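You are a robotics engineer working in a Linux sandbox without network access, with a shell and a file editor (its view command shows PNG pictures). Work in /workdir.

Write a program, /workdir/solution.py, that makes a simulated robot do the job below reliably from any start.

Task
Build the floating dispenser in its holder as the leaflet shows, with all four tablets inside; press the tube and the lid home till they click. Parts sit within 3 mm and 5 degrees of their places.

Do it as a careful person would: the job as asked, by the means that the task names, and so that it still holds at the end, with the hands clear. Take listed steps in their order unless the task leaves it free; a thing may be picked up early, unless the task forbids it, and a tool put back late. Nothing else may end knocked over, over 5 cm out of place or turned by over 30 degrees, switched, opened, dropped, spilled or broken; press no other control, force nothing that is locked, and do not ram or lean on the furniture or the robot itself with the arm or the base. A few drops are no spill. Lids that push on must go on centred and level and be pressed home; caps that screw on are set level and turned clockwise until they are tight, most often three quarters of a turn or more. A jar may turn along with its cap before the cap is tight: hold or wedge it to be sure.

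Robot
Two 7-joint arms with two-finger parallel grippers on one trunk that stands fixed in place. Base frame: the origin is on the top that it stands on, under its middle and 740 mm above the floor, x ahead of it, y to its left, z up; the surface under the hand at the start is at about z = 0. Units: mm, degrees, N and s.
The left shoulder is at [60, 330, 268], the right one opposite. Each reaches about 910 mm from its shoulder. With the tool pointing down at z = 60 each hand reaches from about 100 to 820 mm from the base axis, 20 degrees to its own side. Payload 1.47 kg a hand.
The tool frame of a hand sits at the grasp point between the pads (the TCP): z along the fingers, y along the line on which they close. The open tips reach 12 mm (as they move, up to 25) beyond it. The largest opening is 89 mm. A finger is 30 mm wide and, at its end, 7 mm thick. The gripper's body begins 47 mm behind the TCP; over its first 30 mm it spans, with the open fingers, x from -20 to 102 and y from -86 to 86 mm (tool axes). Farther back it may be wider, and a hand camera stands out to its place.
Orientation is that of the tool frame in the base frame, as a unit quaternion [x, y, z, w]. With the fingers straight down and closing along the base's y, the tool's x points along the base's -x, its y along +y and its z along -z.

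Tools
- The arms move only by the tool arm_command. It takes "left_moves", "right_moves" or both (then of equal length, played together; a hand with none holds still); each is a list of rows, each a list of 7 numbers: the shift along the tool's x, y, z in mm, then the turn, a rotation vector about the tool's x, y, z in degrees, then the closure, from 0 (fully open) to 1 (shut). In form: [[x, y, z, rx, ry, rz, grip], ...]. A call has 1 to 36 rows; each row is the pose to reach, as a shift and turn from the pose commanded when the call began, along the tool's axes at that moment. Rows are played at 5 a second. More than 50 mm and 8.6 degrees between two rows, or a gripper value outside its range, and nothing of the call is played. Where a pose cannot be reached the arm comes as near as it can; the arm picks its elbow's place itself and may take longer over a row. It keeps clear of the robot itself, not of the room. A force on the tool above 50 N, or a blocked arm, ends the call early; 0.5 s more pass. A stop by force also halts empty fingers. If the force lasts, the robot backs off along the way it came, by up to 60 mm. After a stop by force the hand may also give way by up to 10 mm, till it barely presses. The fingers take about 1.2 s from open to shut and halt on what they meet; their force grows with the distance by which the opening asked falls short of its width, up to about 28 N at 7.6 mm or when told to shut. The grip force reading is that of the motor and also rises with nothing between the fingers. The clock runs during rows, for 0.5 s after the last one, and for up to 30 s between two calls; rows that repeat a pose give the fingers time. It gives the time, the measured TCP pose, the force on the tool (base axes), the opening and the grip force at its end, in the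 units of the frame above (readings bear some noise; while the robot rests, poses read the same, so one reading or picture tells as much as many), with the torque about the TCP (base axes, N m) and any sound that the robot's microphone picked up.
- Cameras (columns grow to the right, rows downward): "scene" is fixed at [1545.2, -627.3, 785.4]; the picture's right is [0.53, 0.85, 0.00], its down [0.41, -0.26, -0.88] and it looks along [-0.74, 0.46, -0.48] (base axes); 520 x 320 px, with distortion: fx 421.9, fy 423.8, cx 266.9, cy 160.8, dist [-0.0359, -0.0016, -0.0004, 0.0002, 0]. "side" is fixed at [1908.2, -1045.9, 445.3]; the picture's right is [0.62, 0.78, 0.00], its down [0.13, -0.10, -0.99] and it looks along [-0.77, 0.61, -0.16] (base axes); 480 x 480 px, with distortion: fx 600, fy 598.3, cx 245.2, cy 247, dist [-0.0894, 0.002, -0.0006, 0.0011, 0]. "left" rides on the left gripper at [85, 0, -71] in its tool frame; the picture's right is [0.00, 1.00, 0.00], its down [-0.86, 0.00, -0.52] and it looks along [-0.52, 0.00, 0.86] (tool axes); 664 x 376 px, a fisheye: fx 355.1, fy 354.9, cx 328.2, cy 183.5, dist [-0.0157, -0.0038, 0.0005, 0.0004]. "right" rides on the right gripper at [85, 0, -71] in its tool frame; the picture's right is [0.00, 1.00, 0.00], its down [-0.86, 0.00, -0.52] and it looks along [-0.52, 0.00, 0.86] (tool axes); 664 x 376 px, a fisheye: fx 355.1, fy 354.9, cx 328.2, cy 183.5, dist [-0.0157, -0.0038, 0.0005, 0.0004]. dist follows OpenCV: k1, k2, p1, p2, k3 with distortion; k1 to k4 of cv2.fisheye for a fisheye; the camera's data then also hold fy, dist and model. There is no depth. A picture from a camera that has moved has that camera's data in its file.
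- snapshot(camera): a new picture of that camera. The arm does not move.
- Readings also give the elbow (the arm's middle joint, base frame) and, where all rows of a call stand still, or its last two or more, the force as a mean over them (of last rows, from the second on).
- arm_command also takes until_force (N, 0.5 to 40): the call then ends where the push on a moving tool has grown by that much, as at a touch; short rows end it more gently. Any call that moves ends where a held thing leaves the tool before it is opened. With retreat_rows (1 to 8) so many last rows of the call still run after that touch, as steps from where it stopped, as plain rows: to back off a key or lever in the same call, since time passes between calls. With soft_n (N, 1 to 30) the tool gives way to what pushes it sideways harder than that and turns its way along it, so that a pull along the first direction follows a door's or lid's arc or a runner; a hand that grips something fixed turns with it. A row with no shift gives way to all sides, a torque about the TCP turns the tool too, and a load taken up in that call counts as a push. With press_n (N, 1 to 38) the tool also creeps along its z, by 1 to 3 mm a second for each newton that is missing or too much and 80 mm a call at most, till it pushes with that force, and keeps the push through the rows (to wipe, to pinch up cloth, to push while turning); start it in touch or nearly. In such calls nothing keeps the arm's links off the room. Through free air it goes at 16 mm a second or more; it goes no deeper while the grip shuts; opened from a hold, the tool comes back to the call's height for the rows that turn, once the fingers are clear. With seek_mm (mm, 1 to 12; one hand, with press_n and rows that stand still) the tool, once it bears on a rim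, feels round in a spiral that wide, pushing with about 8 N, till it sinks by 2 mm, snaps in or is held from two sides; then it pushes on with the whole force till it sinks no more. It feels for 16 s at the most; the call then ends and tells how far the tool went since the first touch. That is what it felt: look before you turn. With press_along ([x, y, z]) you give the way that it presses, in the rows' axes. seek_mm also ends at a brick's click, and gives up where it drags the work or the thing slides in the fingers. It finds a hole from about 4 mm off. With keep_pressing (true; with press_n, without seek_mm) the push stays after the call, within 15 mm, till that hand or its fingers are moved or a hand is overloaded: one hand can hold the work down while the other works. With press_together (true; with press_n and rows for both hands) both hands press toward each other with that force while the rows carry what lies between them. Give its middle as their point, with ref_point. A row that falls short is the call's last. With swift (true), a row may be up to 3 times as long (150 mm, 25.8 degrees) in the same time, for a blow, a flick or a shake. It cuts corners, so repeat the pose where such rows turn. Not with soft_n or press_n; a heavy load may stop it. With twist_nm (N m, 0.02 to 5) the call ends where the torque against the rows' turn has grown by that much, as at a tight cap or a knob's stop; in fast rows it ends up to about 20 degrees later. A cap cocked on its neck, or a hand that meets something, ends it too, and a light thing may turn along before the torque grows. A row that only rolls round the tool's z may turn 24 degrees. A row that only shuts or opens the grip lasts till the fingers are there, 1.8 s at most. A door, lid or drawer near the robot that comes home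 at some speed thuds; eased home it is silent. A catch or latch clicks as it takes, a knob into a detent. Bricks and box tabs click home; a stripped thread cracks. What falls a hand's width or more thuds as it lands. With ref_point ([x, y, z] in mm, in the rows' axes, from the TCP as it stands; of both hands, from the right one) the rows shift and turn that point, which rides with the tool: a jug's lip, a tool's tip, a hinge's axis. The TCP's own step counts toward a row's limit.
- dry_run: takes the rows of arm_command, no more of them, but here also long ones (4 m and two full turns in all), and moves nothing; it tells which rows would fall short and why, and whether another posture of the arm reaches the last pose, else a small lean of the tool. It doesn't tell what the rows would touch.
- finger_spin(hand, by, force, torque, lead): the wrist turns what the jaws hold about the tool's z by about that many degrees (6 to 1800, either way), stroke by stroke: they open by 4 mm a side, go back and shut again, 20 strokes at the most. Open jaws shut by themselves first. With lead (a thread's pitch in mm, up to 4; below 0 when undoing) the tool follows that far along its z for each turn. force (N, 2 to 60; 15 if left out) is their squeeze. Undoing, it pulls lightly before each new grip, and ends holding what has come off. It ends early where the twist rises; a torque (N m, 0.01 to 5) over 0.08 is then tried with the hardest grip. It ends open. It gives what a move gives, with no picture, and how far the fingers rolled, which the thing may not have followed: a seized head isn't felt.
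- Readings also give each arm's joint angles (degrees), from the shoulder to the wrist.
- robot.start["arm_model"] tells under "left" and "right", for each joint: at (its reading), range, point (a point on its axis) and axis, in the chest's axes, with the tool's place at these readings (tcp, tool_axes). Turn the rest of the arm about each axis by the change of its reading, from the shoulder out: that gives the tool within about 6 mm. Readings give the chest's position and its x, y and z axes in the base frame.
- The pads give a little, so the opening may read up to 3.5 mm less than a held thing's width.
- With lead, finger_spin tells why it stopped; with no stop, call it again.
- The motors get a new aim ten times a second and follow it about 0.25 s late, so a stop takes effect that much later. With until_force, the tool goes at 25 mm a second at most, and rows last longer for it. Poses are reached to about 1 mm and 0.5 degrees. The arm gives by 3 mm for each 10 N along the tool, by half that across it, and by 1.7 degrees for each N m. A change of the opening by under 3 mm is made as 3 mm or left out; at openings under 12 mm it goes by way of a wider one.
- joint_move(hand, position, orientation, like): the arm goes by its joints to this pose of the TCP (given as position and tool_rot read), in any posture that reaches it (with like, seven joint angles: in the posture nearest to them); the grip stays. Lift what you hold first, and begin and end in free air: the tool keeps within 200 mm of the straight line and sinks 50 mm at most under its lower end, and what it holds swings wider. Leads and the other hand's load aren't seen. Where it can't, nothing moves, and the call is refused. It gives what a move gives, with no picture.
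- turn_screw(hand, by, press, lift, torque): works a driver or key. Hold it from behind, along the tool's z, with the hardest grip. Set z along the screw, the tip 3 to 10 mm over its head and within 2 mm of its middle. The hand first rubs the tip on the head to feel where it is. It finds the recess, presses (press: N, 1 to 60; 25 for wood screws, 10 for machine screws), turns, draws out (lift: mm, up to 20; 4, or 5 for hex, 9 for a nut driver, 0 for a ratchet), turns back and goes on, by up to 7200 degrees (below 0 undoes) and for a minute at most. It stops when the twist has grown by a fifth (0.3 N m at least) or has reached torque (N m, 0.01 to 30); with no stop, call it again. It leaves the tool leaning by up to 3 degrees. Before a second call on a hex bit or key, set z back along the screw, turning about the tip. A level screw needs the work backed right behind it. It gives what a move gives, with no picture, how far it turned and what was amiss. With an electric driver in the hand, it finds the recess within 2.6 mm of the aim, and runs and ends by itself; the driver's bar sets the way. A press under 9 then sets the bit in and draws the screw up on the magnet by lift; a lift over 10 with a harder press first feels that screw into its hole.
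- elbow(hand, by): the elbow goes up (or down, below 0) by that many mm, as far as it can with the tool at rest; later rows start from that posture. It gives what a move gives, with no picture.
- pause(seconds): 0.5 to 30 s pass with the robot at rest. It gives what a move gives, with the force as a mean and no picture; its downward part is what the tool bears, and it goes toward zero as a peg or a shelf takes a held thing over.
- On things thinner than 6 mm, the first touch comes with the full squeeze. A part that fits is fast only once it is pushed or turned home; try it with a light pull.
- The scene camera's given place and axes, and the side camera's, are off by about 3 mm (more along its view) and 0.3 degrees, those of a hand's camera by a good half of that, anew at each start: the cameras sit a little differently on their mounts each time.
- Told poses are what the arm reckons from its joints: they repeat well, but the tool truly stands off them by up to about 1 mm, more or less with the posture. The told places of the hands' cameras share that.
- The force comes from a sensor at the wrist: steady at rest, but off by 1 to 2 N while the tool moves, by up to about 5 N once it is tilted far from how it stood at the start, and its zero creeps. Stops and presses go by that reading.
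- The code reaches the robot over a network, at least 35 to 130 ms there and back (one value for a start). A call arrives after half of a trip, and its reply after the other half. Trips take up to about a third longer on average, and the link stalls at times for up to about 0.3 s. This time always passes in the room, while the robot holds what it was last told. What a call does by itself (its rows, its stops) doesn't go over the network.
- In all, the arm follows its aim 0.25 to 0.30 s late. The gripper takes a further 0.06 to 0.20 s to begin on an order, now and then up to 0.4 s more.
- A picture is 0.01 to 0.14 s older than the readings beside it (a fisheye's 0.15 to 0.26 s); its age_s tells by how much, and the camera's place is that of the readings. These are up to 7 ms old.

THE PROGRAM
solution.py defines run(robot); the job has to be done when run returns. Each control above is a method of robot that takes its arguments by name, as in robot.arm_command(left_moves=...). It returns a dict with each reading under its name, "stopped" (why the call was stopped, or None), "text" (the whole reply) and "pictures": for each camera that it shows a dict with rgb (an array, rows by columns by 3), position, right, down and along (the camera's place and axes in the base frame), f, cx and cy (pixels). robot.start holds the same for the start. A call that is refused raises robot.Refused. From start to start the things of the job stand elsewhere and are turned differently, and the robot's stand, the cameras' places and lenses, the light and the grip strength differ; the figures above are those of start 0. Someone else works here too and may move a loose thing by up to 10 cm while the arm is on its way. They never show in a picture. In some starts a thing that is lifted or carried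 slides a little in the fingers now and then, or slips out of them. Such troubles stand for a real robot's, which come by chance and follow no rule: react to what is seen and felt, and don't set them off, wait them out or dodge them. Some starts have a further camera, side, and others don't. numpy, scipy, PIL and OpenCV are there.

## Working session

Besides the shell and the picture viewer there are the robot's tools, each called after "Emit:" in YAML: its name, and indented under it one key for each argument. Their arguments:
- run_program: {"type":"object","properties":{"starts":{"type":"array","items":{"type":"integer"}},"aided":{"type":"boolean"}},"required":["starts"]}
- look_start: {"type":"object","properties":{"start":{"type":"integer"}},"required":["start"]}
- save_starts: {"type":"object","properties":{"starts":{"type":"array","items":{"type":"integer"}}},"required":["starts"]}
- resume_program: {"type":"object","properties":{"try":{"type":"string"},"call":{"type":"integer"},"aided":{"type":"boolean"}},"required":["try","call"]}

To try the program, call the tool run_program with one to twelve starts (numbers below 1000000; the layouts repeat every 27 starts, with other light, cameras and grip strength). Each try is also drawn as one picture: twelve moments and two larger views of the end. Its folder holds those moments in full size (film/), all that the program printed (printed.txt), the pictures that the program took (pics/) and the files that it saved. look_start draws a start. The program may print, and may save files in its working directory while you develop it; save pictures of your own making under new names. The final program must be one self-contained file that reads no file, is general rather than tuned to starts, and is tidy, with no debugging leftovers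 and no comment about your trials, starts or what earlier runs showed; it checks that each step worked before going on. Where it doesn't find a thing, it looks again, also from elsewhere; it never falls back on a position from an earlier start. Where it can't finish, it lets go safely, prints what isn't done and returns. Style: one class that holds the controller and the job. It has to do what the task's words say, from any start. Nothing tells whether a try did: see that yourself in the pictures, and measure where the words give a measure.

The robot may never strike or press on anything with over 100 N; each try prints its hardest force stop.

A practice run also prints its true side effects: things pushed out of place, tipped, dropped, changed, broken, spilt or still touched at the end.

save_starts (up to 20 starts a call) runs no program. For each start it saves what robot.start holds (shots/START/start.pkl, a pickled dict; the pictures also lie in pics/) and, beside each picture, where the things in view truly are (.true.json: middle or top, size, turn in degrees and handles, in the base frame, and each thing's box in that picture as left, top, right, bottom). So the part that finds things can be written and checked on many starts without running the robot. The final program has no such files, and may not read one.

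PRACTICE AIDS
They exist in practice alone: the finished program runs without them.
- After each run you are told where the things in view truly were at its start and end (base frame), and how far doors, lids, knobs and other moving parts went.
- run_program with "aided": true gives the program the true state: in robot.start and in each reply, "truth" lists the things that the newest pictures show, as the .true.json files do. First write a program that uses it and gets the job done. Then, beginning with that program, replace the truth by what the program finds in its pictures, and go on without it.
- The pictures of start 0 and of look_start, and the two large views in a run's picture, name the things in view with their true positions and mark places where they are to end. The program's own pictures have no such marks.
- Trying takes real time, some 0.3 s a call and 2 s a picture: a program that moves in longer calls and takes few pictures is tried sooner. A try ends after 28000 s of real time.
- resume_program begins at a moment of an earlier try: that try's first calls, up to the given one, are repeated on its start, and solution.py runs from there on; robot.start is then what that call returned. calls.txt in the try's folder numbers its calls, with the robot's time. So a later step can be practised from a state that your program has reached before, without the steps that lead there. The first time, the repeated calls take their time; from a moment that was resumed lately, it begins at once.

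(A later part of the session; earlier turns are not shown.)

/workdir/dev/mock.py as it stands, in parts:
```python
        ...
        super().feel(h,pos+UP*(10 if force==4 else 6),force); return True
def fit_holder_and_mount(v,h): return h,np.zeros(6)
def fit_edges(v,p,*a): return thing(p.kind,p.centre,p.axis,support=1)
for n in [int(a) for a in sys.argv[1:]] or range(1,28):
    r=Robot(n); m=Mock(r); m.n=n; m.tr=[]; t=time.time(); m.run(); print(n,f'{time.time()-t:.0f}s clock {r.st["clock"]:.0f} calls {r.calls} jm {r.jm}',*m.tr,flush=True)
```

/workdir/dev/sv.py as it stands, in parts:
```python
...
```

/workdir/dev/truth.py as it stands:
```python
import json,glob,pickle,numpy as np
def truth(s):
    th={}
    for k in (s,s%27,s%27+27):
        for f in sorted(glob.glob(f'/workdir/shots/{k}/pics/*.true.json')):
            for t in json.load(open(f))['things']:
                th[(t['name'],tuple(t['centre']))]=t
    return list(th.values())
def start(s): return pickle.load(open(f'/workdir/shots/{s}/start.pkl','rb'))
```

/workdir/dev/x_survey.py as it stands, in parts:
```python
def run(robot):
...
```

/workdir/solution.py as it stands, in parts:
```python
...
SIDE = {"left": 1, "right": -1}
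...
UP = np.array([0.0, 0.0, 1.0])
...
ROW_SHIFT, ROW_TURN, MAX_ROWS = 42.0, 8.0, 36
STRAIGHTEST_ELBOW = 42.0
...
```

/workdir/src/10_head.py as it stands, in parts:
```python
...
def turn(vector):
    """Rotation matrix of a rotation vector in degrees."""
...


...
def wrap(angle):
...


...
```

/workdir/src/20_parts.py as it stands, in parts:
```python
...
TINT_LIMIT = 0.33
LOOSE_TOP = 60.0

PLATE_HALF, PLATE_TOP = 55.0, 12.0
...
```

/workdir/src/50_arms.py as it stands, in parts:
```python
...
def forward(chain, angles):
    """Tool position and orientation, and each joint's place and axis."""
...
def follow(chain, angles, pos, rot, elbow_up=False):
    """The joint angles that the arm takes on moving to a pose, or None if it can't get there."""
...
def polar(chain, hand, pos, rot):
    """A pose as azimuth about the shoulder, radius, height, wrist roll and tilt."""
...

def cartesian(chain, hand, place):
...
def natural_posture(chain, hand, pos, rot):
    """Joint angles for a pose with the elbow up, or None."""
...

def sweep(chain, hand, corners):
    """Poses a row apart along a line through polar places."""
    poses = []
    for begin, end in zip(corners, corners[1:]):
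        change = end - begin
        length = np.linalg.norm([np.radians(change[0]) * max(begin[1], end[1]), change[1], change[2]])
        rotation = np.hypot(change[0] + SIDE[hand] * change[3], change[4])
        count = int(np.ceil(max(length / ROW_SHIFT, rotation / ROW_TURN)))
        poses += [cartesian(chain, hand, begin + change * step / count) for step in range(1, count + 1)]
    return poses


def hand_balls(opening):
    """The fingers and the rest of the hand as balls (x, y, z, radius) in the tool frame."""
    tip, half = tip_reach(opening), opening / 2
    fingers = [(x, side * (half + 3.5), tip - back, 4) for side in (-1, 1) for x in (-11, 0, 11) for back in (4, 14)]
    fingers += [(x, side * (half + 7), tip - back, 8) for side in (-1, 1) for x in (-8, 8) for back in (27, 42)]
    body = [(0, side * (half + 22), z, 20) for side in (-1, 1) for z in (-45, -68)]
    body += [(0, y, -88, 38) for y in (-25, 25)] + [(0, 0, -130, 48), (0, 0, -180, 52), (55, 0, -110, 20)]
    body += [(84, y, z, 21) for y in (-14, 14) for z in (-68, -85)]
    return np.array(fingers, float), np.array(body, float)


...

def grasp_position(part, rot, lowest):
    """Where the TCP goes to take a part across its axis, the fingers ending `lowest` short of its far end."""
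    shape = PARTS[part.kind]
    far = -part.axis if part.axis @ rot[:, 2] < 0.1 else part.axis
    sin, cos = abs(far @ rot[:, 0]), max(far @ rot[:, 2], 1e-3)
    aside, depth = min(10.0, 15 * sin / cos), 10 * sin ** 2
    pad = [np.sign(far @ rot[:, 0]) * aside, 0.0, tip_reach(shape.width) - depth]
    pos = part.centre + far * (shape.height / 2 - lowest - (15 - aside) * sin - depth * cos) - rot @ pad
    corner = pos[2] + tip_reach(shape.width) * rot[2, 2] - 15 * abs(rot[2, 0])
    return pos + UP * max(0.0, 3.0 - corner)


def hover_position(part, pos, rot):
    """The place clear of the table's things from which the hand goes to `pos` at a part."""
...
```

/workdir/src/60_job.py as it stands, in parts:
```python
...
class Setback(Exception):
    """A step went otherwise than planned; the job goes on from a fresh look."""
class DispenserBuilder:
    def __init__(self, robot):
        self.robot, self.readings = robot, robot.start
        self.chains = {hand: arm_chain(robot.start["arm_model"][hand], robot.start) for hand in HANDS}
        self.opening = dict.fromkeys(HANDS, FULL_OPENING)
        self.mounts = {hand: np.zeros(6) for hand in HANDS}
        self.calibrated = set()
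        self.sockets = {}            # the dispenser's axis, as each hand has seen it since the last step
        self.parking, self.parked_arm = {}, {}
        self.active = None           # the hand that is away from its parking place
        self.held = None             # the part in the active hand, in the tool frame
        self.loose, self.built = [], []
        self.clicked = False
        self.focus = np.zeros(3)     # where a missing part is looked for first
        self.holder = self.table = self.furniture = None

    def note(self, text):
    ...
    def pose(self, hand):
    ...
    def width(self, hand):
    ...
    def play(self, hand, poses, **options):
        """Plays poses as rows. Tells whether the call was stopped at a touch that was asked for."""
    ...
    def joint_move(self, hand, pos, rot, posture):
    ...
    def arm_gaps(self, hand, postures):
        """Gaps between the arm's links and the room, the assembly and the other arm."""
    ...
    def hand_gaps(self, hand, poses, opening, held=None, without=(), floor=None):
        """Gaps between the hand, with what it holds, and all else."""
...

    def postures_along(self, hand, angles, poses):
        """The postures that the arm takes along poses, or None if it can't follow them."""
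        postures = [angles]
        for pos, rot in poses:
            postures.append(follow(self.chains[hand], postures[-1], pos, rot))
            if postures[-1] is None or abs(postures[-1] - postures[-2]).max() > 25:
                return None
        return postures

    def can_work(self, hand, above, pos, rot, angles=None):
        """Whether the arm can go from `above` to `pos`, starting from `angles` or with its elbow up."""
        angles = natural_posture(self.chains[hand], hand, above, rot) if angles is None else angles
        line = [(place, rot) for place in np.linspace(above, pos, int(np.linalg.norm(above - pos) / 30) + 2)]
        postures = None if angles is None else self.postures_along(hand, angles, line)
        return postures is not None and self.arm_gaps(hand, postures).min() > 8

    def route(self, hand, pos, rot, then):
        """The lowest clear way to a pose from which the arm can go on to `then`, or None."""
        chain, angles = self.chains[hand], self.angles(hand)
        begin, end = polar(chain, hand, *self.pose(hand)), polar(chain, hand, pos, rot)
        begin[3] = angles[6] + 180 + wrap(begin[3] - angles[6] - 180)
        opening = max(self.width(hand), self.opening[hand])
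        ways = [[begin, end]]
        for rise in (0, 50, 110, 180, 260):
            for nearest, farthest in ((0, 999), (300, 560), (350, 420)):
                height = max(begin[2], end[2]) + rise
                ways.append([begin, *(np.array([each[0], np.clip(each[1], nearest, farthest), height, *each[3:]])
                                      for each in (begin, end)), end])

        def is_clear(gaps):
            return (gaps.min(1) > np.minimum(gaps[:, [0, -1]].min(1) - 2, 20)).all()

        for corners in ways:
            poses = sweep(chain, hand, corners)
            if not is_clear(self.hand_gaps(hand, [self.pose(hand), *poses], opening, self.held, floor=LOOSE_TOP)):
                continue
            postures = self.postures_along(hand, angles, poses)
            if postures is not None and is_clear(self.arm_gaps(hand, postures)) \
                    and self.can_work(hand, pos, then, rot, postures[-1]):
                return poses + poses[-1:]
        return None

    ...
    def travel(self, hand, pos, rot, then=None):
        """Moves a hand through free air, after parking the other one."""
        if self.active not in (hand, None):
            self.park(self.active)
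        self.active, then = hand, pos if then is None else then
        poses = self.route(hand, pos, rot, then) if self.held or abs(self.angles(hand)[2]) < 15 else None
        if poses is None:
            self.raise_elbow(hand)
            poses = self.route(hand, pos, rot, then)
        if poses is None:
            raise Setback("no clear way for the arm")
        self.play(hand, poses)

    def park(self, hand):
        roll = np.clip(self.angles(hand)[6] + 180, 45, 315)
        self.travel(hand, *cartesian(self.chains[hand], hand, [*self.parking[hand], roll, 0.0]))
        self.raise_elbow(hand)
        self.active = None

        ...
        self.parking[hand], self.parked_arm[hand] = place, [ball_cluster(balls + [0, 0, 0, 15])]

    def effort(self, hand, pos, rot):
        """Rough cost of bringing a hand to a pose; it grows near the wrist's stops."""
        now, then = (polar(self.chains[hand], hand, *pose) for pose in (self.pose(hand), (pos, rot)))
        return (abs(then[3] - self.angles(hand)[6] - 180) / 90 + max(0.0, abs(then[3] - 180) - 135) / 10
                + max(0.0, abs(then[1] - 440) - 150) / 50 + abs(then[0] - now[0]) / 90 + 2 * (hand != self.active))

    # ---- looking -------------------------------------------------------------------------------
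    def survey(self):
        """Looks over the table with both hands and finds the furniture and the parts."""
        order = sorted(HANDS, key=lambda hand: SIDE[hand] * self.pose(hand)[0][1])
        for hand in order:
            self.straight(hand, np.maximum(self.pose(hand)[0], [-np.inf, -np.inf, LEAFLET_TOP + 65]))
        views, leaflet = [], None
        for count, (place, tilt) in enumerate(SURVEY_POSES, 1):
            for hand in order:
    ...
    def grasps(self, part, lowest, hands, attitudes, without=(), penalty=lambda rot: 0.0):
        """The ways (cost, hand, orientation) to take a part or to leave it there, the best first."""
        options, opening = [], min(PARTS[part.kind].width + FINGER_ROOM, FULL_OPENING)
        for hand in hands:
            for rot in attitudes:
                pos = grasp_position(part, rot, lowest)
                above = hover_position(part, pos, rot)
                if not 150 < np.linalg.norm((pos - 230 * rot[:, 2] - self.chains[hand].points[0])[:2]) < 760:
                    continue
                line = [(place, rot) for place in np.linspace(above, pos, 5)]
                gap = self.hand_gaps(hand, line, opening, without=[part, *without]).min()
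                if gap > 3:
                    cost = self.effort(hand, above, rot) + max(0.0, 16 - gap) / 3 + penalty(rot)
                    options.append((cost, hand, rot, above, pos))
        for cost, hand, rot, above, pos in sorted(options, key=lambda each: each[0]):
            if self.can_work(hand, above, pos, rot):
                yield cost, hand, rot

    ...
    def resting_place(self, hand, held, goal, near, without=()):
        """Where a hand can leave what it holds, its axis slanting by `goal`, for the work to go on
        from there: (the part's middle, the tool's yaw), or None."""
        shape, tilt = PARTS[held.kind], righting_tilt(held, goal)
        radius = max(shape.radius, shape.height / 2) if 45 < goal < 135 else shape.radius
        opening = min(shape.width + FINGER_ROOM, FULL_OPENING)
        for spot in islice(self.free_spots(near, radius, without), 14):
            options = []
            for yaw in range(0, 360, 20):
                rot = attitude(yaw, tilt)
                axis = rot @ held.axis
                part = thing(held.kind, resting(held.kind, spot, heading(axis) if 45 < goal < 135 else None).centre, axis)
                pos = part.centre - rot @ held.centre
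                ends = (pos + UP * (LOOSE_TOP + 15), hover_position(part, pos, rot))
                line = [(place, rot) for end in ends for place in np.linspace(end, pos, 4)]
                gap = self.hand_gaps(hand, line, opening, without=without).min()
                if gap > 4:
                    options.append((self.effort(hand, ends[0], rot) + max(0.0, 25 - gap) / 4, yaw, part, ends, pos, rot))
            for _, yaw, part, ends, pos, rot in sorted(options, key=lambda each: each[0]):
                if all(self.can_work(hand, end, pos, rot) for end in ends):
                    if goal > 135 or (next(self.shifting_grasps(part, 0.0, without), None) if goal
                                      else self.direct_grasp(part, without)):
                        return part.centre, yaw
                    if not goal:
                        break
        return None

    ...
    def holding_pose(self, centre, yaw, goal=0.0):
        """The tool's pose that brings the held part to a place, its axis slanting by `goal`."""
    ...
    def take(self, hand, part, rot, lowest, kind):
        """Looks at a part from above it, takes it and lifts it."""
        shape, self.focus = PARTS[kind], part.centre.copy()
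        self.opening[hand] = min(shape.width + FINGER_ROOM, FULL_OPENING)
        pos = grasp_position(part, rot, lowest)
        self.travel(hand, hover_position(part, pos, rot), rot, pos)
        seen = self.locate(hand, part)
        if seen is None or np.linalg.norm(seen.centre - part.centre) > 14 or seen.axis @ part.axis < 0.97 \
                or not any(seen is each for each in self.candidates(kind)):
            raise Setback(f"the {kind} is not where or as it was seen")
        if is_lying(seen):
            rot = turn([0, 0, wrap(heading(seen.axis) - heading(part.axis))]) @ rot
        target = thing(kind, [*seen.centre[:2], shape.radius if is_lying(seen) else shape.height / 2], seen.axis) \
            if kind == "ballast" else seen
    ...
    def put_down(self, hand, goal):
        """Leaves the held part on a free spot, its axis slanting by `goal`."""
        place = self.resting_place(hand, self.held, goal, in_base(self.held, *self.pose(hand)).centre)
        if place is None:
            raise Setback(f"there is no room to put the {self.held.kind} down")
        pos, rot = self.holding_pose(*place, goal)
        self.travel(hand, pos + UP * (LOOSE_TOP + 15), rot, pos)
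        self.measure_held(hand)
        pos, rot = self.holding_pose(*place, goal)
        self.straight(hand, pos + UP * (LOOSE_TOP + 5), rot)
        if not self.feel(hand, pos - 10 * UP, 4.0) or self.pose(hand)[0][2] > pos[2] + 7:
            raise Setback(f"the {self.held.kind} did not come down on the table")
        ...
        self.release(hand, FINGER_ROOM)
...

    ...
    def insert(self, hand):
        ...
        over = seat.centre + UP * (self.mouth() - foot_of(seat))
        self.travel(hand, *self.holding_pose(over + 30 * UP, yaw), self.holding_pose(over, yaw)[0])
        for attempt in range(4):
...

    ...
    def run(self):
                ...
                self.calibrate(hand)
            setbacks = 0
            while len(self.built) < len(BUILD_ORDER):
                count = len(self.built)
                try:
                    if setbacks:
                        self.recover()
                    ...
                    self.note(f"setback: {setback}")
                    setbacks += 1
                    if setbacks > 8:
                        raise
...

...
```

```bash
cd /workdir; python - <<'E'
p='src/60_job.py'; s=open(p).read()
a=s.index('    def can_work'); b=s.index('    def route')
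s=s[:a]+'''    def can_work(self, hand, above, pos, rot, angles=None):
        """Whether the arm can go from `above` to `pos`: from `angles`, or with its elbow up and reach to spare."""
        bend = 0.0 if angles is not None else STRAIGHTEST_ELBOW + 8
        angles = natural_posture(self.chains[hand], hand, above, rot) if angles is None else angles
        line = [(place, rot) for place in np.linspace(above, pos, int(np.linalg.norm(above - pos) / 30) + 2)]
        postures = None if angles is None else self.postures_along(hand, angles, line)
        return postures is not None and np.min(postures, 0)[3] > bend and self.arm_gaps(hand, postures).min() > 8

'''+s[b:]
s=s.replace('''            if self.can_work(hand, above, pos, rot):
                yield cost, hand, rot''','''            if self.can_work(hand, above, pos, rot) and self.can_work(hand, pos + UP * LIFT, pos, rot):
                yield cost, hand, rot''')
s=s.replace('(LOOSE_TOP + 15)','LIFT').replace('(LOOSE_TOP + 5)','(LIFT - 10)')
open(p,'w').write(s)
p='src/20_parts.py'; s=open(p).read()
s=s.replace('LOOSE_TOP = 60.0\n','LOOSE_TOP, LIFT = 60.0, 75.0\n')
open(p,'w').write(s)
E
(python dev/mock.py $(seq 1 13) > /tmp/m1.txt 2>&1 &  python dev/mock.py $(seq 14 27) > /tmp/m2.txt 2>&1; wait); cat /tmp/m1.txt /tmp/m2.txt | grep -v '^Done' | cut -c1-200
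```

```text
1 5s clock 314 calls 162 jm 17 sleR balR tubR-40 tubR tabR tabR tabR tabR+28 tabL floL lidL
  94.0 s  setback: no clear way for the arm
  96.0 s  setback: no clear way for the arm
  98.0 s  setback: no clear way for the arm
 100.0 s  setback: no clear way for the arm
 102.0 s  setback: no clear way for the arm
 104.0 s  setback: no clear way for the arm
 106.0 s  setback: no clear way for the arm
 108.0 s  setback: no clear way for the arm
 110.0 s  setback: no clear way for the arm
Stopped: no clear way for the arm. Not done: tube, tablet, tablet, tablet, tablet, float, lid.
2 7s clock 110 calls 61 jm 10 sleR balR tubR-40 tubR-40 tubR-40 tubR-40 tubR-40 tubR-40 tubR-40 tubR-40 tubR-40
 159.2 s  setback: no clear way for the arm
 160.2 s  setback: no clear way for the arm
 161.2 s  setback: no clear way for the arm
 162.2 s  setback: no clear way for the arm
 163.2 s  setback: no clear way for the arm
 164.2 s  setback: no clear way for the arm
 165.2 s  setback: no clear way for the arm
 166.2 s  setback: no clear way for the arm
 167.2 s  setback: no clear way for the arm
Stopped: no clear way for the arm. Not done: tube, tablet, tablet, tablet, tablet, float, lid.
3 5s clock 167 calls 80 jm 12 sleR balR tubL+10 tubR+20 tubR tubR tubR tubR tubR tubR tubR tubR tubR
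 150.4 s  setback: no clear way for the arm
 151.4 s  setback: no clear way for the arm
 152.4 s  setback: no clear way for the arm
 153.4 s  setback: no clear way for the arm
 154.4 s  setback: no clear way for the arm
 155.4 s  setback: no clear way for the arm
 156.4 s  setback: no clear way for the arm
 157.4 s  setback: no clear way for the arm
 158.4 s  setback: no clear way for the arm
Stopped: no clear way for the arm. Not done: tube, tablet, tablet, tablet, tablet, float, lid.
4 7s clock 158 calls 83 jm 9 sleR+14 sleR balR+14 balR tubR+20 tubR tubR tubR tubR tubR tubR tubR tubR tubR
5 4s clock 286 calls 148 jm 14 sleR balR tubR-50 tubR tabR tabR tabR tabR floL lidL
 127.0 s  setback: no clear way for the arm
 128.0 s  setback: no clear way for the arm
 129.0 s  setback: no clear way for the arm
 130.0 s  setback: no clear way for the arm
 131.0 s  setback: no clear way for the arm
 132.0 s  setback: no clear way for the arm
 133.0 s  setback: no clear way for the arm
 134.0 s  setback: no clear way for the arm
 135.0 s  setback: no clear way for the arm
Stopped: no clear way for the arm. Not done: tube, tablet, tablet, tablet, tablet, float, lid.
6 4s clock 135 calls 67 jm 13 sleR balR tubR+20 tubR tubR tubR tubR tubR tubR tubR tubR tubR
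7 6s clock 321 calls 165 jm 17 sleR balR tubR+30 tubR tabR tabR tabL tabR+14 tabR floR lidL
8 5s clock 294 calls 156 jm 13 sleR balR tubR+10 tubR tabR tabR tabR tabR floL+14 floL lidL
 108.2 s  setback: no clear way for the arm
 109.2 s  setback: no clear way for the arm
 110.2 s  setback: no clear way for the arm
 111.2 s  setback: no clear way for the arm
 112.2 s  setback: no clear way for the arm
 113.2 s  setback: no clear way for the arm
 114.2 s  setback: no clear way for the arm
 115.2 s  setback: no clear way for the arm
 116.2 s  setback: no clear way for the arm
Stopped: no clear way for the arm. Not done: tube, tablet, tablet, tablet, tablet, float, lid.
9 8s clock 116 calls 59 jm 10 sleR balR tubL+10
  93.6 s  setback: no clear way for the arm
  94.6 s  setback: no clear way for the arm
  95.6 s  setback: no clear way for the arm
  96.6 s  setback: no clear way for the arm
  97.6 s  setback: no clear way for the arm
  98.6 s  setback: no clear way for the arm
  99.6 s  setback: no clear way for the arm
 100.6 s  setback: no clear way for the arm
 101.6 s  setback: no clear way for the arm
Stopped: no clear way for the arm. Not done: ballast, tube, tablet, tablet, tablet, tablet, float, lid.
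10 4s clock 102 calls 46 jm 13 sleR balL balL balL balL balL balL balL balL balL
11 4s clock 286 calls 147 jm 14 sleR balR tubR-40 tubR tabR tabR tabR tabL floL lidL
12 4s clock 322 calls 159 jm 19 sleR balR tubL+30 tubL tabL tabL tabL tabL floR lidL
 207.8 s  setback: no clear way for the arm
 208.8 s  setback: no clear way for the arm
 209.8 s  setback: no clear way for the arm
 210.8 s  setback: no clear way for the arm
 211.8 s  setback: no clear way for the arm
 212.8 s  setback: no clear way for the arm
 213.8 s  setback: no clear way for the arm
 214.8 s  setback: no clear way for the arm
 215.8 s  setback: no clear way for the arm
Stopped: no clear way for the arm. Not done: tablet, float, lid.
13 11s clock 216 calls 114 jm 11 sleR balR tubR-30 tubR tabR tabR tabR
 173.4 s  setback: no clear way for the arm
 174.4 s  setback: no clear way for the arm
 175.4 s  setback: no clear way for the arm
 176.4 s  setback: no clear way for the arm
 177.4 s  setback: no clear way for the arm
 178.4 s  setback: no clear way for the arm
 179.4 s  setback: no clear way for the arm
 180.4 s  setback: no clear way for the arm
 181.4 s  setback: no clear way for the arm
Stopped: no clear way for the arm. Not done: tablet, tablet, tablet, tablet, float, lid.
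14 10s clock 181 calls 91 jm 12 sleR+14 sleL balL tubL+20 tubL tabL tabL tabL tabL tabL tabL tabL tabL tabL
15 7s clock 322 calls 169 jm 12 sleR balR+14 balR tubR tubR tabR tabR tabR tabL floL lidL+14 lidL
16 4s clock 349 calls 173 jm 16 sleL balL-28 balL tubL-20 tubL+20 tubL tabL tabL tabL tabL floR lidR
  86.2 s  setback: no clear way for the arm
  88.2 s  setback: no clear way for the arm
  90.2 s  setback: no clear way for the arm
  92.2 s  setback: no clear way for the arm
  94.2 s  setback: no clear way for the arm
  96.2 s  setback: no clear way for the arm
  98.2 s  setback: no clear way for the arm
 100.2 s  setback: no clear way for the arm
 102.2 s  setback: no clear way for the arm
Stopped: no clear way for the arm. Not done: tube, tablet, tablet, tablet, tablet, float, lid.
17 7s clock 102 calls 58 jm 8 sleR balR tubR-40 tubR-40 tubR-40 tubR-40 tubR-40 tubR-40 tubR-40 tubR-40 tubR-40
 139.2 s  setback: no clear way for the arm
 140.2 s  setback: no clear way for the arm
 141.2 s  setback: no clear way for the arm
 142.2 s  setback: no clear way for the arm
 143.2 s  setback: no clear way for the arm
 144.2 s  setback: no clear way for the arm
 145.2 s  setback: no clear way for the arm
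 146.2 s  setback: no clear way for the arm
 147.2 s  setback: no clear way for the arm
Stopped: no clear way for the arm. Not done: tube, tablet, tablet, tablet, tablet, float, lid.
18 15s clock 147 calls 75 jm 13 sleR balR+28 balL tubL+30
19 3s clock 287 calls 148 jm 16 sleR balR tubR-40 tubR tabR tabR tabR tabR floR lidL
20 4s clock 317 calls 158 jm 19 sleL balR tubL+30 tubL tabL tabL tabL tabR floR lidR
21 4s clock 280 calls 144 jm 12 sleR balR tubR+30 tubL tabL tabL tabL tabL floL lidL
22 4s clock 287 calls 146 jm 15 sleR balR tubL-10 tubL tabL tabL tabL tabR floR lidR
23 6s clock 304 calls 157 jm 14 sleR+14 sleR balR tubL+30 tubL tabL tabL tabL tabL floL lidL
24 4s clock 289 calls 147 jm 14 sleR balR tubR-20 tubR tabR tabR tabR tabR floR lidL
25 7s clock 347 calls 176 jm 17 sleR balR tubR-10 tubR tabR tabR tabR tabR+28 tabL floL lidL+14 lidR
 114.6 s  setback: no clear way for the arm
 116.6 s  setback: no clear way for the arm
 118.6 s  setback: no clear way for the arm
 120.6 s  setback: no clear way for the arm
 122.6 s  setback: no clear way for the arm
 124.6 s  setback: no clear way for the arm
 126.6 s  setback: no clear way for the arm
 128.6 s  setback: no clear way for the arm
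 130.6 s  setback: no clear way for the arm
Stopped: no clear way for the arm. Not done: tube, tablet, tablet, tablet, tablet, float, lid.
26 10s clock 131 calls 71 jm 10 sleR balR tubR-20 tubR-50 tubR-50 tubR-50 tubR-50 tubR-50 tubR-50 tubR-50 tubR-50 tubR-50
27 6s clock 323 calls 162 jm 15 sleR balR tubR-30 tubR tabR tabR tabL tabL-14 tabR floR lidR
```

```bash
cd /workdir; python - <<'E'
p='dev/mock.py'; s=open(p).read()
s=s.replace("def fit_holder_and_mount","""    def travel(s,hand,pos,rot,then=None):
        try: super().travel(hand,pos,rot,then)
        except Setback:
            hand2=s.active
            if hand2==hand:
                chain,angles=s.chains[hand],s.angles(hand); b,e=polar(chain,hand,*s.pose(hand)),polar(chain,hand,pos,rot)
                print(' FAIL',hand,s.held and s.held.kind,b.round(),e.round(),angles.round(),[f.name for f in traceback.extract_stack()][-4:-1])
                names=list(s.furniture)+[p.kind for p in s.loose+s.built]+['shL','shR','other','floor']; an=list(s.furniture)+[p.kind for p in s.built]+['floor','other']
                for rise,(a,c) in ((0,(0,999)),(110,(0,999)),(110,(300,560)),(260,(350,420))):
                    hh=max(b[2],e[2])+rise; poses=sweep(chain,hand,[b,*(np.array([x[0],np.clip(x[1],a,c),hh,*x[3:]]) for x in(b,e)),e])
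                    g=s.hand_gaps(hand,[s.pose(hand),*poses],max(s.width(hand),s.opening[hand]),s.held,floor=LOOSE_TOP); bad=lambda g,n:[(n[i],int(g[i].min()),int(g[i].argmin()),int(g[i,0]),int(g[i,-1])) for i in range(len(g)) if g[i].min()<=min(g[i,0]-2,g[i,-1]-2,20)]
                    q=[angles]
                    for P in poses:
                        x=follow(chain,q[-1],*P)
                        if x is None or abs(x-q[-1]).max()>25: break
                        q.append(x)
                    print('    ',rise,a,len(poses),bad(g,names),'ik',len(q)-1,q[-1].round() if len(q)<=len(poses) else '',bad(s.arm_gaps(hand,q),an),len(q)>len(poses) and s.can_work(hand,pos,pos if then is None else then,rot,q[-1]))
            raise KeyError
import traceback
def fit_holder_and_mount""",1)
s=s.replace("t=time.time(); m.run(); print","t=time.time()\n    try: m.run()\n    except KeyError: pass\n    print")
open(p,'w').write(s)
E
(python dev/mock.py 2 3 6 9 10 > /tmp/m1.txt 2>&1 &  python dev/mock.py 13 14 17 18 26 > /tmp/m2.txt 2>&1; wait); cat /tmp/m1.txt /tmp/m2.txt | grep -v '^Done' | cut -c1-220
```

```text
 FAIL right None [ 34. 379. 188. 259.   0.] [ 32. 316. 105. 159. -40.] [ 34. -15.   0. 139.  -0.  56.  79.] ['fetch', 'take', 'take']
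     0 0 16 [] ik 11 [ 43. -49. -16. 174. -26.  24.  18.] [] False
     110 0 22 [] ik 18 [ 52. -71. -33. 171. -26.  39.  -9.] [] False
     110 300 22 [] ik 18 [ 52. -71. -33. 171. -26.  39.  -9.] [] False
     260 350 30 [] ik 27 [ 49. -62. -36. 175. -24.  26. -15.] [] False
2 1s clock 94 calls 45 jm 10 sleR balR tubR-40
 FAIL right None [ 69. 506. 175. 169. -65.] [ 70. 563. 175. 150.   0.] [ 57.  16.   0. 155. -25. -56.   4.] ['fetch', 'take', 'take']
     0 0 10 [] ik 2 [ 50.   8.   2. 145. -55. -30.  28.] [] False
     110 0 15 [] ik 3 [ 54.  -7.  -2. 152. -45. -36.  26.] [] False
     110 300 15 [] ik 3 [ 54.  -7.  -2. 152. -45. -36.  26.] [] False
     260 350 24 [] ik 4 [ 58. -21. -11. 155. -66. -30.  44.] [] False
3 2s clock 159 calls 72 jm 12 sleR balR tubL+10 tubR+20 tubR
 FAIL right None [ 71. 473. 175. 151. -65.] [ 75. 524. 175. 105.   0.] [150. -59. -92. 161.   4. -25. -72.] ['fetch', 'take', 'take']
     0 0 11 [] ik 7 [ 170.  -21. -100.  126.    1.   39.  -65.] [] False
     110 0 17 [('other', 5, 14, 162, 24)] ik 11 [163.  -9. -92. 110.   8.  63. -69.] [] False
     110 300 17 [('other', 5, 14, 162, 24)] ik 11 [163.  -9. -92. 110.   8.  63. -69.] [] False
     260 350 25 [('other', 19, 24, 162, 24)] ik 25  [] False
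6 2s clock 127 calls 59 jm 13 sleR balR tubR+20 tubR
 FAIL left tube [-21. 630. 116. 173.  10.] [-21. 567. 172. 201. -75.] [21. 47.  0. 65. -1. 78. -6.] ['run', 'fetch', 'put_down']
     0 0 14 [('floor', 8, 11, 13, 13)] ik 9 [ 45.  13. -27. 130. -30.  -1.  38.] [] False
     110 0 19 [] ik 3 [22. 48. -0. 42. -1. 99. -7.] [] False
     110 300 20 [] ik 13 [ 12.  -6.   6. 134. -46.   9.  52.] [] False
     260 350 30 [] ik 30  [('mast', -39, 29, 159, -27)] False
9 2s clock 108 calls 51 jm 10 sleR balR tubL+10
 FAIL left None [-70. 480. 149. 220. -15.] [-80. 250. 105. 190.   0.] [ 73.   1.   0. 133. -17.  36.  56.] ['fetch', 'take', 'take']
     0 0 8 [] ik 8  [('mast', 17, 3, 45, 33)] True
     110 0 13 [] ik 13  [('mast', 15, 6, 45, 33)] True
     110 300 13 [('mast', 7, 12, 117, 19)] ik 13  [('mast', 12, 8, 45, 33)] True
     260 350 21 [('mast', 7, 20, 117, 19)] ik 21  [('mast', 2, 14, 45, 33)] True
10 1s clock 94 calls 38 jm 13 sleR balL
 FAIL left None [ 60. 320. 400. 241.   0.] [-67. 409. 235. 247. -15.] [-60. -29.  -0. 115.   0.  93.  61.] ['run', 'fetch', 'inspect']
     0 0 26 [] ik 26  [] False
     110 0 32 [] ik 32  [] False
     110 300 32 [] ik 32  [] False
     260 350 40 [] ik 5 [-60.  -2.   0.  55.   0. 127.  61.] [] False
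13 3s clock 208 calls 106 jm 11 sleR balR tubR-30 tubR tabR tabR tabR
 FAIL left None [-53. 541. 235.  53. -15.] [-62. 598. 105. 142.   0.] [ -91.  -32.  124.   85.   35.   90. -150.] ['fetch', 'take', 'take']
     0 0 15 [] ik 15  [] False
     110 0 20 [] ik 20  [] False
     110 300 20 [] ik 20  [('mast', -20, 17, 45, -16)] False
     260 350 29 [] ik 29  [('mast', 5, 27, 45, 12)] False
14 3s clock 173 calls 83 jm 12 sleR+14 sleL balL tubL+20 tubL tabL
 FAIL right None [ 57. 555. 188. 267.  -0.] [ 58. 489. 105. 182. -40.] [ 57.  18.   0. 100.  -0.  61.  87.] ['fetch', 'take', 'take']
     0 0 14 [] ik 12 [ 58.  -7.  -7. 150. -42.  -4.  38.] [] False
     110 0 20 [] ik 18 [ 43.  -6.  10. 151. -31.  -6.  29.] [] False
     110 300 20 [] ik 18 [ 43.  -6.  10. 151. -31.  -6.  29.] [] False
     260 350 28 [] ik 26 [ 46.  -9.   5. 154. -35.  -6.  32.] [] False
17 1s clock 86 calls 42 jm 8 sleR balR tubR-40
 FAIL left tube [-76. 360. 114. 307.  30.] [-81. 456. 177. 121. -55.] [ 67. -15.   0. 158.  53.  34.  74.] ['run', 'fetch', 'put_down']
     0 0 29 [('mast_plate', 0, 11, 30, 57), ('floor', 9, 24, 13, 13)] ik 29  [('mast', -7, 17, 75, 154)] True
     110 0 35 [] ik 35  [('mast', -11, 20, 75, 154)] True
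     110 300 35 [] ik 35  [('mast', -11, 20, 75, 154)] True
     260 350 42 [] ik 42  [('mast', -13, 21, 75, 154)] True
18 4s clock 139 calls 67 jm 13 sleR balR+28 balL tubL+30
 FAIL right None [ 88. 185. 188. 118.   0.] [109. 164. 105. 269. -50.] [ 88. -65.   0. 168.   0.  76. -62.] ['fetch', 'take', 'take']
     0 0 20 [('shR', -18, 10, 41, 15)] ik 4 [ 81. -81.   3. 175.  10.  78. -41.] [] False
     110 0 26 [('shR', 2, 18, 41, 15)] ik 14 [  64. -108.   21.  163.   24.   93.    0.] [] False
     110 300 28 [('mast', -42, 4, 48, 82)] ik 28  [('mast', -13, 9, 68, 137)] True
     260 350 36 [('mast', -59, 26, 48, 82)] ik 36  [('mast', -39, 15, 68, 137)] True
26 2s clock 115 calls 55 jm 10 sleR balR tubR-20 tubR-50
```

```bash
cd /workdir; python - <<'E'
p='src/60_job.py'; s=open(p).read()
a=s.index('    def postures_along'); b=s.index('    def park(')
s=s[:a]+'''    def postures_along(self, hand, angles, poses):
        """The postures that the arm takes along poses, or None if it can't follow them."""
        postures = [angles]
        for pos, rot in poses:
            postures.append(follow(self.chains[hand], postures[-1], pos, rot))
            if postures[-1] is None or abs(postures[-1] - postures[-2]).max() > 25:
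                return None
        return postures

    def can_work(self, hand, above, pos, rot):
        """Whether the arm, with its elbow up, goes from `above` to `pos` with room and reach to spare."""
        angles = natural_posture(self.chains[hand], hand, above, rot)
        line = [(place, rot) for place in np.linspace(above, pos, int(np.linalg.norm(above - pos) / 30) + 2)]
        postures = None if angles is None else self.postures_along(hand, angles, line)
        return postures is not None and all(map(is_easy, postures)) and self.arm_gaps(hand, postures).min() > 12

    def with_elbow_up(self, hand, angles):
        """A posture without the elbow's sideways drift, if that matters and there is room to take it."""
        chain = self.chains[hand]
        posture = follow(chain, angles, *forward(chain, angles)[:2], elbow_up=True)
        if posture is None or abs(posture - angles).max() < 8:
            return angles
        between = np.linspace(angles, posture, 5)
        poses = [forward(chain, each)[:2] for each in between]
        gaps = self.hand_gaps(hand, poses, self.width(hand), self.held)
        return posture if is_clear(gaps, 15) and is_clear(self.arm_gaps(hand, between), 8) else angles

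    def route(self, hand, pos, rot):
        """The lowest clear way to a pose, as legs between which the elbow is set right, or None."""
        chain, angles = self.chains[hand], self.angles(hand)
        begin, end = polar(chain, hand, *self.pose(hand)), polar(chain, hand, pos, rot)
        begin[3] = angles[6] + 180 + wrap(begin[3] - angles[6] - 180)
        opening = max(self.width(hand), self.opening[hand])
        for corners in ways_between(begin, end):
            legs = [leg for leg in (sweep(chain, hand, *pair) for pair in zip(corners, corners[1:])) if leg]
            if not is_clear(self.hand_gaps(hand, sum(legs, [self.pose(hand)]), opening, self.held, floor=LOOSE_TOP), 20):
                continue
            postures = [angles]
            for leg in legs:
                more = self.postures_along(hand, self.with_elbow_up(hand, postures[-1]), leg)
                if more is None:
                    break
                postures += more
            else:
                gaps = self.arm_gaps(hand, postures)
                if is_clear(gaps, 8) and gaps[:, -1].min() > 5 and postures[-1][5] > 0:
                    return legs
        return None

    def raise_elbow(self, hand):
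        angles = self.angles(hand)
        posture = self.with_elbow_up(hand, angles)
        if posture is not angles:
            self.joint_move(hand, *self.pose(hand), posture)

    def travel(self, hand, pos, rot):
        """Moves a hand through free air, after parking the other one."""
        if self.active not in (hand, None):
            self.park(self.active)
        legs = self.route(hand, pos, rot)
        if legs is None:
            raise Setback("no clear way for the arm")
        self.active = hand
        for leg in legs:
            self.raise_elbow(hand)
            self.play(hand, leg + leg[-1:])
        self.raise_elbow(hand)

'''+s[b:]
s=s.replace('''        self.raise_elbow(hand)
        self.active = None''','''        self.active = None''')
s=s.replace("self.travel(hand, hover_position(part, pos, rot), rot, pos)","self.travel(hand, hover_position(part, pos, rot), rot)")
s=s.replace("self.travel(hand, pos + UP * LIFT, rot, pos)","self.travel(hand, pos + UP * LIFT, rot)")
s=s.replace("self.travel(hand, *self.holding_pose(over + 30 * UP, yaw), self.holding_pose(over, yaw)[0])","self.travel(hand, *self.holding_pose(over + 30 * UP, yaw))")
a=s.index('    def effort'); b=s.index('    # ---- looking')
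s=s[:a]+'''    def effort(self, hand, pos, rot):
        """Rough cost of bringing a hand to a pose. It grows near the arm's limits, and after
        setbacks it is blurred so that other choices get their turn."""
        now, then = (polar(self.chains[hand], hand, *pose) for pose in (self.pose(hand), (pos, rot)))
        strain = (max(0.0, abs(then[3] - 180) - 135) / 10 + max(0.0, abs(then[1] - 440) - 150) / 50
                  + max(0.0, -SIDE[hand] * then[0] - 55) / 10)
        return (abs(then[3] - self.angles(hand)[6] - 180) / 90 + abs(then[0] - now[0]) / 90 + strain
                + 2 * (hand != self.active) + self.setbacks * self.chance.random())

'''+s[b:]
s=s.replace('''        self.clicked = False
''','''        self.clicked = False
        self.setbacks = 0            # since the last part went in
        self.chance = np.random.default_rng(0)
''',1)
s=s.replace("            setbacks = 0\n            while","            while").replace("if setbacks:","if self.setbacks:").replace("                    setbacks = 0","                    self.setbacks = 0").replace("setbacks += 1","self.setbacks += 1").replace("if setbacks > 8","if self.setbacks > 8")
open(p,'w').write(s)

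p='src/50_arms.py'; s=open(p).read()
a=s.index('def sweep'); b=s.index('def hand_balls')
s=s[:a]+'''def is_easy(angles):
    """Whether a posture keeps the elbow and the wrist away from their straight and folded ends."""
    return STRAIGHTEST_ELBOW + 8 < angles[3] < 165 and angles[5] > 22


def ways_between(begin, end):
    """Lines through polar places from one to another: the direct one, then ever higher detours."""
    yield begin, end
    for rise in (0, 50, 110, 180, 260):
        for nearest, farthest, lean in ((0, 999, 1), (300, 560, 1), (380, 480, 0), (520, 560, 0)):
            height = max(begin[2], end[2]) + rise
            yield begin, *(np.array([each[0], np.clip(each[1], nearest, farthest), height, each[3], each[4] * lean])
                           for each in (begin, end)), end


def sweep(chain, hand, begin, end):
    """Poses a row apart on the line between two polar places."""
    change = end - begin
    length = np.linalg.norm([np.radians(change[0]) * max(begin[1], end[1]), change[1], change[2]])
    rotation = np.hypot(change[0] + SIDE[hand] * change[3], change[4])
    count = int(np.ceil(max(length / ROW_SHIFT, rotation / ROW_TURN) - 0.01))
    return [cartesian(chain, hand, begin + change * step / count) for step in range(1, count + 1)]


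'''+s[b:]
s=s.replace('''def grasp_position(''','''def is_clear(gaps, room):
    """Whether a move keeps that much room, or no less than it has at its ends."""
    return (gaps.min(1) > np.minimum(gaps[:, [0, -1]].min(1) - 2, room)).all()


def grasp_position(''')
open(p,'w').write(s)
p='dev/mock.py'; s=open(p).read()
a=s.index("    def travel(s"); b=s.index("import traceback")
s=s[:a]+'''    def route(s,hand,pos,rot):
        r=super().route(hand,pos,rot)
        if r is None:
            chain,angles=s.chains[hand],s.angles(hand); b,e=polar(chain,hand,*s.pose(hand)),polar(chain,hand,pos,rot)
            print(' FAIL',hand,s.held and s.held.kind,b.round(),e.round(),angles.round(),natural_posture(chain,hand,pos,rot).round(),[f.name for f in traceback.extract_stack()][-4:-2])
        return r
'''+s[b:]
open(p,'w').write(s)
E
python -c "
exec(open('dev/sv.py').read()); print(start(0)['arm_model']['left']['range'])"
(python dev/mock.py $(seq 1 13) > /tmp/m1.txt 2>&1 &  python dev/mock.py $(seq 14 27) > /tmp/m2.txt 2>&1; wait); cat /tmp/m1.txt /tmp/m2.txt | grep -v '^Done' | grep -v 'no clear' | cut -c1-230
```

```text
[[-175.0, 175.0], [-116.0, 118.0], [-175.0, 175.0], [-3.0, 181.0], [-175.0, 175.0], [-95.0, 178.0], [-175.0, 175.0]]
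1 6s clock 366 calls 195 jm 28 sleR balR tubR-40 tubR tabR tabR tabL tabL+14 tabL floL lidL+14 lidL
 334.2 s  setback: the lid can't be taken where it is
Traceback (most recent call last):
  File "/workdir/dev/mock.py", line 59, in <module>
    try: m.run()
         ~~~~~^^
  File "/workdir/src/60_job.py", line 642, in run
    self.build_in(self.fetch(BUILD_ORDER[count]))
                  ~~~~~~~~~~^^^^^^^^^^^^^^^^^^^^
  File "/workdir/src/60_job.py", line 538, in fetch
    self.search(kind)
    ~~~~~~~~~~~^^^^^^
  File "/workdir/dev/mock.py", line 42, in search
    def search(s,k): assert s.candidates(k),k
                            ~~~~~~~~~~~~^^^
AssertionError: lid
14 8s clock 388 calls 202 jm 35 sleR+28 sleL balL tubL+20 tubR tabR tabR tabR tabR-42 tabR floR lidR
15 7s clock 390 calls 203 jm 32 sleR balR+28 balL tubL tubL tabL tabL tabR tabL floL lidL+14 lidL
16 4s clock 386 calls 201 jm 28 sleL balL-28 balL tubL-20 tubL+20 tubL tabL tabL tabL tabL floR lidR
17 3s clock 322 calls 174 jm 27 sleR balR tubL-40 tubL tabL tabL tabL tabR floR lidR
18 8s clock 393 calls 207 jm 34 sleR balR-28 balR tubR+30 tubR tabR tabR tabL tabL floR lidR+14 lidR
19 3s clock 312 calls 167 jm 24 sleR balR tubR-50 tubR tabR tabR tabR tabR floR lidL
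20 4s clock 368 calls 187 jm 33 sleL balR tubL+30 tubL tabL tabL tabL tabR floR lidL
21 4s clock 320 calls 173 jm 20 sleR balR tubR+30 tubL tabL tabL tabL tabL+14 tabL floL lidL
22 3s clock 332 calls 173 jm 31 sleR balL tubL tubL tabL tabL tabL tabR floR lidR
23 5s clock 365 calls 190 jm 31 sleR+14 sleR balR tubL-50 tubL tabL tabL tabL tabR floL lidL
 FAIL left None [-56. 450. 235. 161. -15.] [-77. 494. 105. 157.   0.] [ 54. -13.   0. 134.   7.  45. -25.] [ 77.  14.   0. 121.   0.  45. -23.] ['take', 'take']
 FAIL left None [-56. 450. 235. 161. -15.] [-77. 494. 105. 157.   0.] [ 54. -13.   0. 134.   7.  45. -25.] [ 77.  14.   0. 121.   0.  45. -23.] ['take', 'take']
24 4s clock 335 calls 178 jm 32 sleR balR tubR-20 tubR tabR tabR tabR tabR floR lidL lidL lidL
 FAIL left None [ 60. 320. 400. 227.  -0.] [-78. 554. 105. 218.  14.] [-60. -29.  -0. 115.  -0.  93.  47.] [75. 32.  0. 92.  9. 68. 31.] ['take', 'take']
25 12s clock 409 calls 214 jm 36 sleR balR tubR tubR tabR tabR tabL+14 tabL+14 tabL tabR+14 tabR floR lidR+28 lidR
 FAIL right None [ 77. 221. 180. 212.  15.] [108. 190. 105. 288. -50.] [ 76. -37.  -5. 156.   4.  75.  26.] [143.  -9.  -0. 157. -28.  78. 160.] ['take', 'take']
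 FAIL right None [ 77. 221. 180. 212.  15.] [108. 190. 105. 288. -50.] [ 76. -37.  -5. 156.   4.  75.  26.] [143.  -9.  -0. 157. -28.  78. 160.] ['take', 'take']
 FAIL right None [ 77. 221. 180. 212.  15.] [108. 190. 105. 288. -50.] [ 76. -37.  -5. 156.   4.  75.  26.] [143.  -9.  -0. 157. -28.  78. 160.] ['take', 'take']
 FAIL right None [ 77. 221. 180. 212.  15.] [108. 190. 105. 288. -50.] [ 76. -37.  -5. 156.   4.  75.  26.] [143.  -9.  -0. 157. -28.  78. 160.] ['take', 'take']
 FAIL right None [ 77. 221. 180. 212.  15.] [108. 190. 105. 288. -50.] [ 76. -37.  -5. 156.   4.  75.  26.] [143.  -9.  -0. 157. -28.  78. 160.] ['take', 'take']
 FAIL right None [ 77. 263. 162. 197.  30.] [108. 190. 105. 288. -50.] [ 72. -10.   0. 139.   6.  81.   9.] [143.  -9.  -0. 157. -28.  78. 160.] ['take', 'take']
 FAIL right None [ 77. 221. 180. 212.  15.] [108. 190. 105. 288. -50.] [ 69. -37.   1. 156.   7.  75.  22.] [143.  -9.  -0. 157. -28.  78. 160.] ['take', 'take']
 FAIL right None [ 77. 263. 162. 197.  30.] [108. 190. 105. 288. -50.] [ 73. -10.  -1. 139.   6.  81.   9.] [143.  -9.  -0. 157. -28.  78. 160.] ['take', 'take']
 FAIL right None [ 77. 221. 180. 212.  15.] [108. 190. 105. 288. -50.] [ 70. -37.   0. 156.   7.  75.  23.] [143.  -9.  -0. 157. -28.  78. 160.] ['take', 'take']
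26 9s clock 146 calls 76 jm 15 sleR balR tubR-50 tubR-50 tubR-50 tubR-50 tubR-50 tubR-50 tubR-50 tubR-50 tubR-50 tubR-50
 198.2 s  setback: the tablet can't be taken where it is
Traceback (most recent call last):
  File "/workdir/dev/mock.py", line 59, in <module>
    try: m.run()
         ~~~~~^^
  File "/workdir/src/60_job.py", line 642, in run
    self.build_in(self.fetch(BUILD_ORDER[count]))
                  ~~~~~~~~~~^^^^^^^^^^^^^^^^^^^^
  File "/workdir/src/60_job.py", line 538, in fetch
    self.search(kind)
    ~~~~~~~~~~~^^^^^^
  File "/workdir/dev/mock.py", line 42, in search
    def search(s,k): assert s.candidates(k),k
                            ~~~~~~~~~~~~^^^
AssertionError: tablet
```

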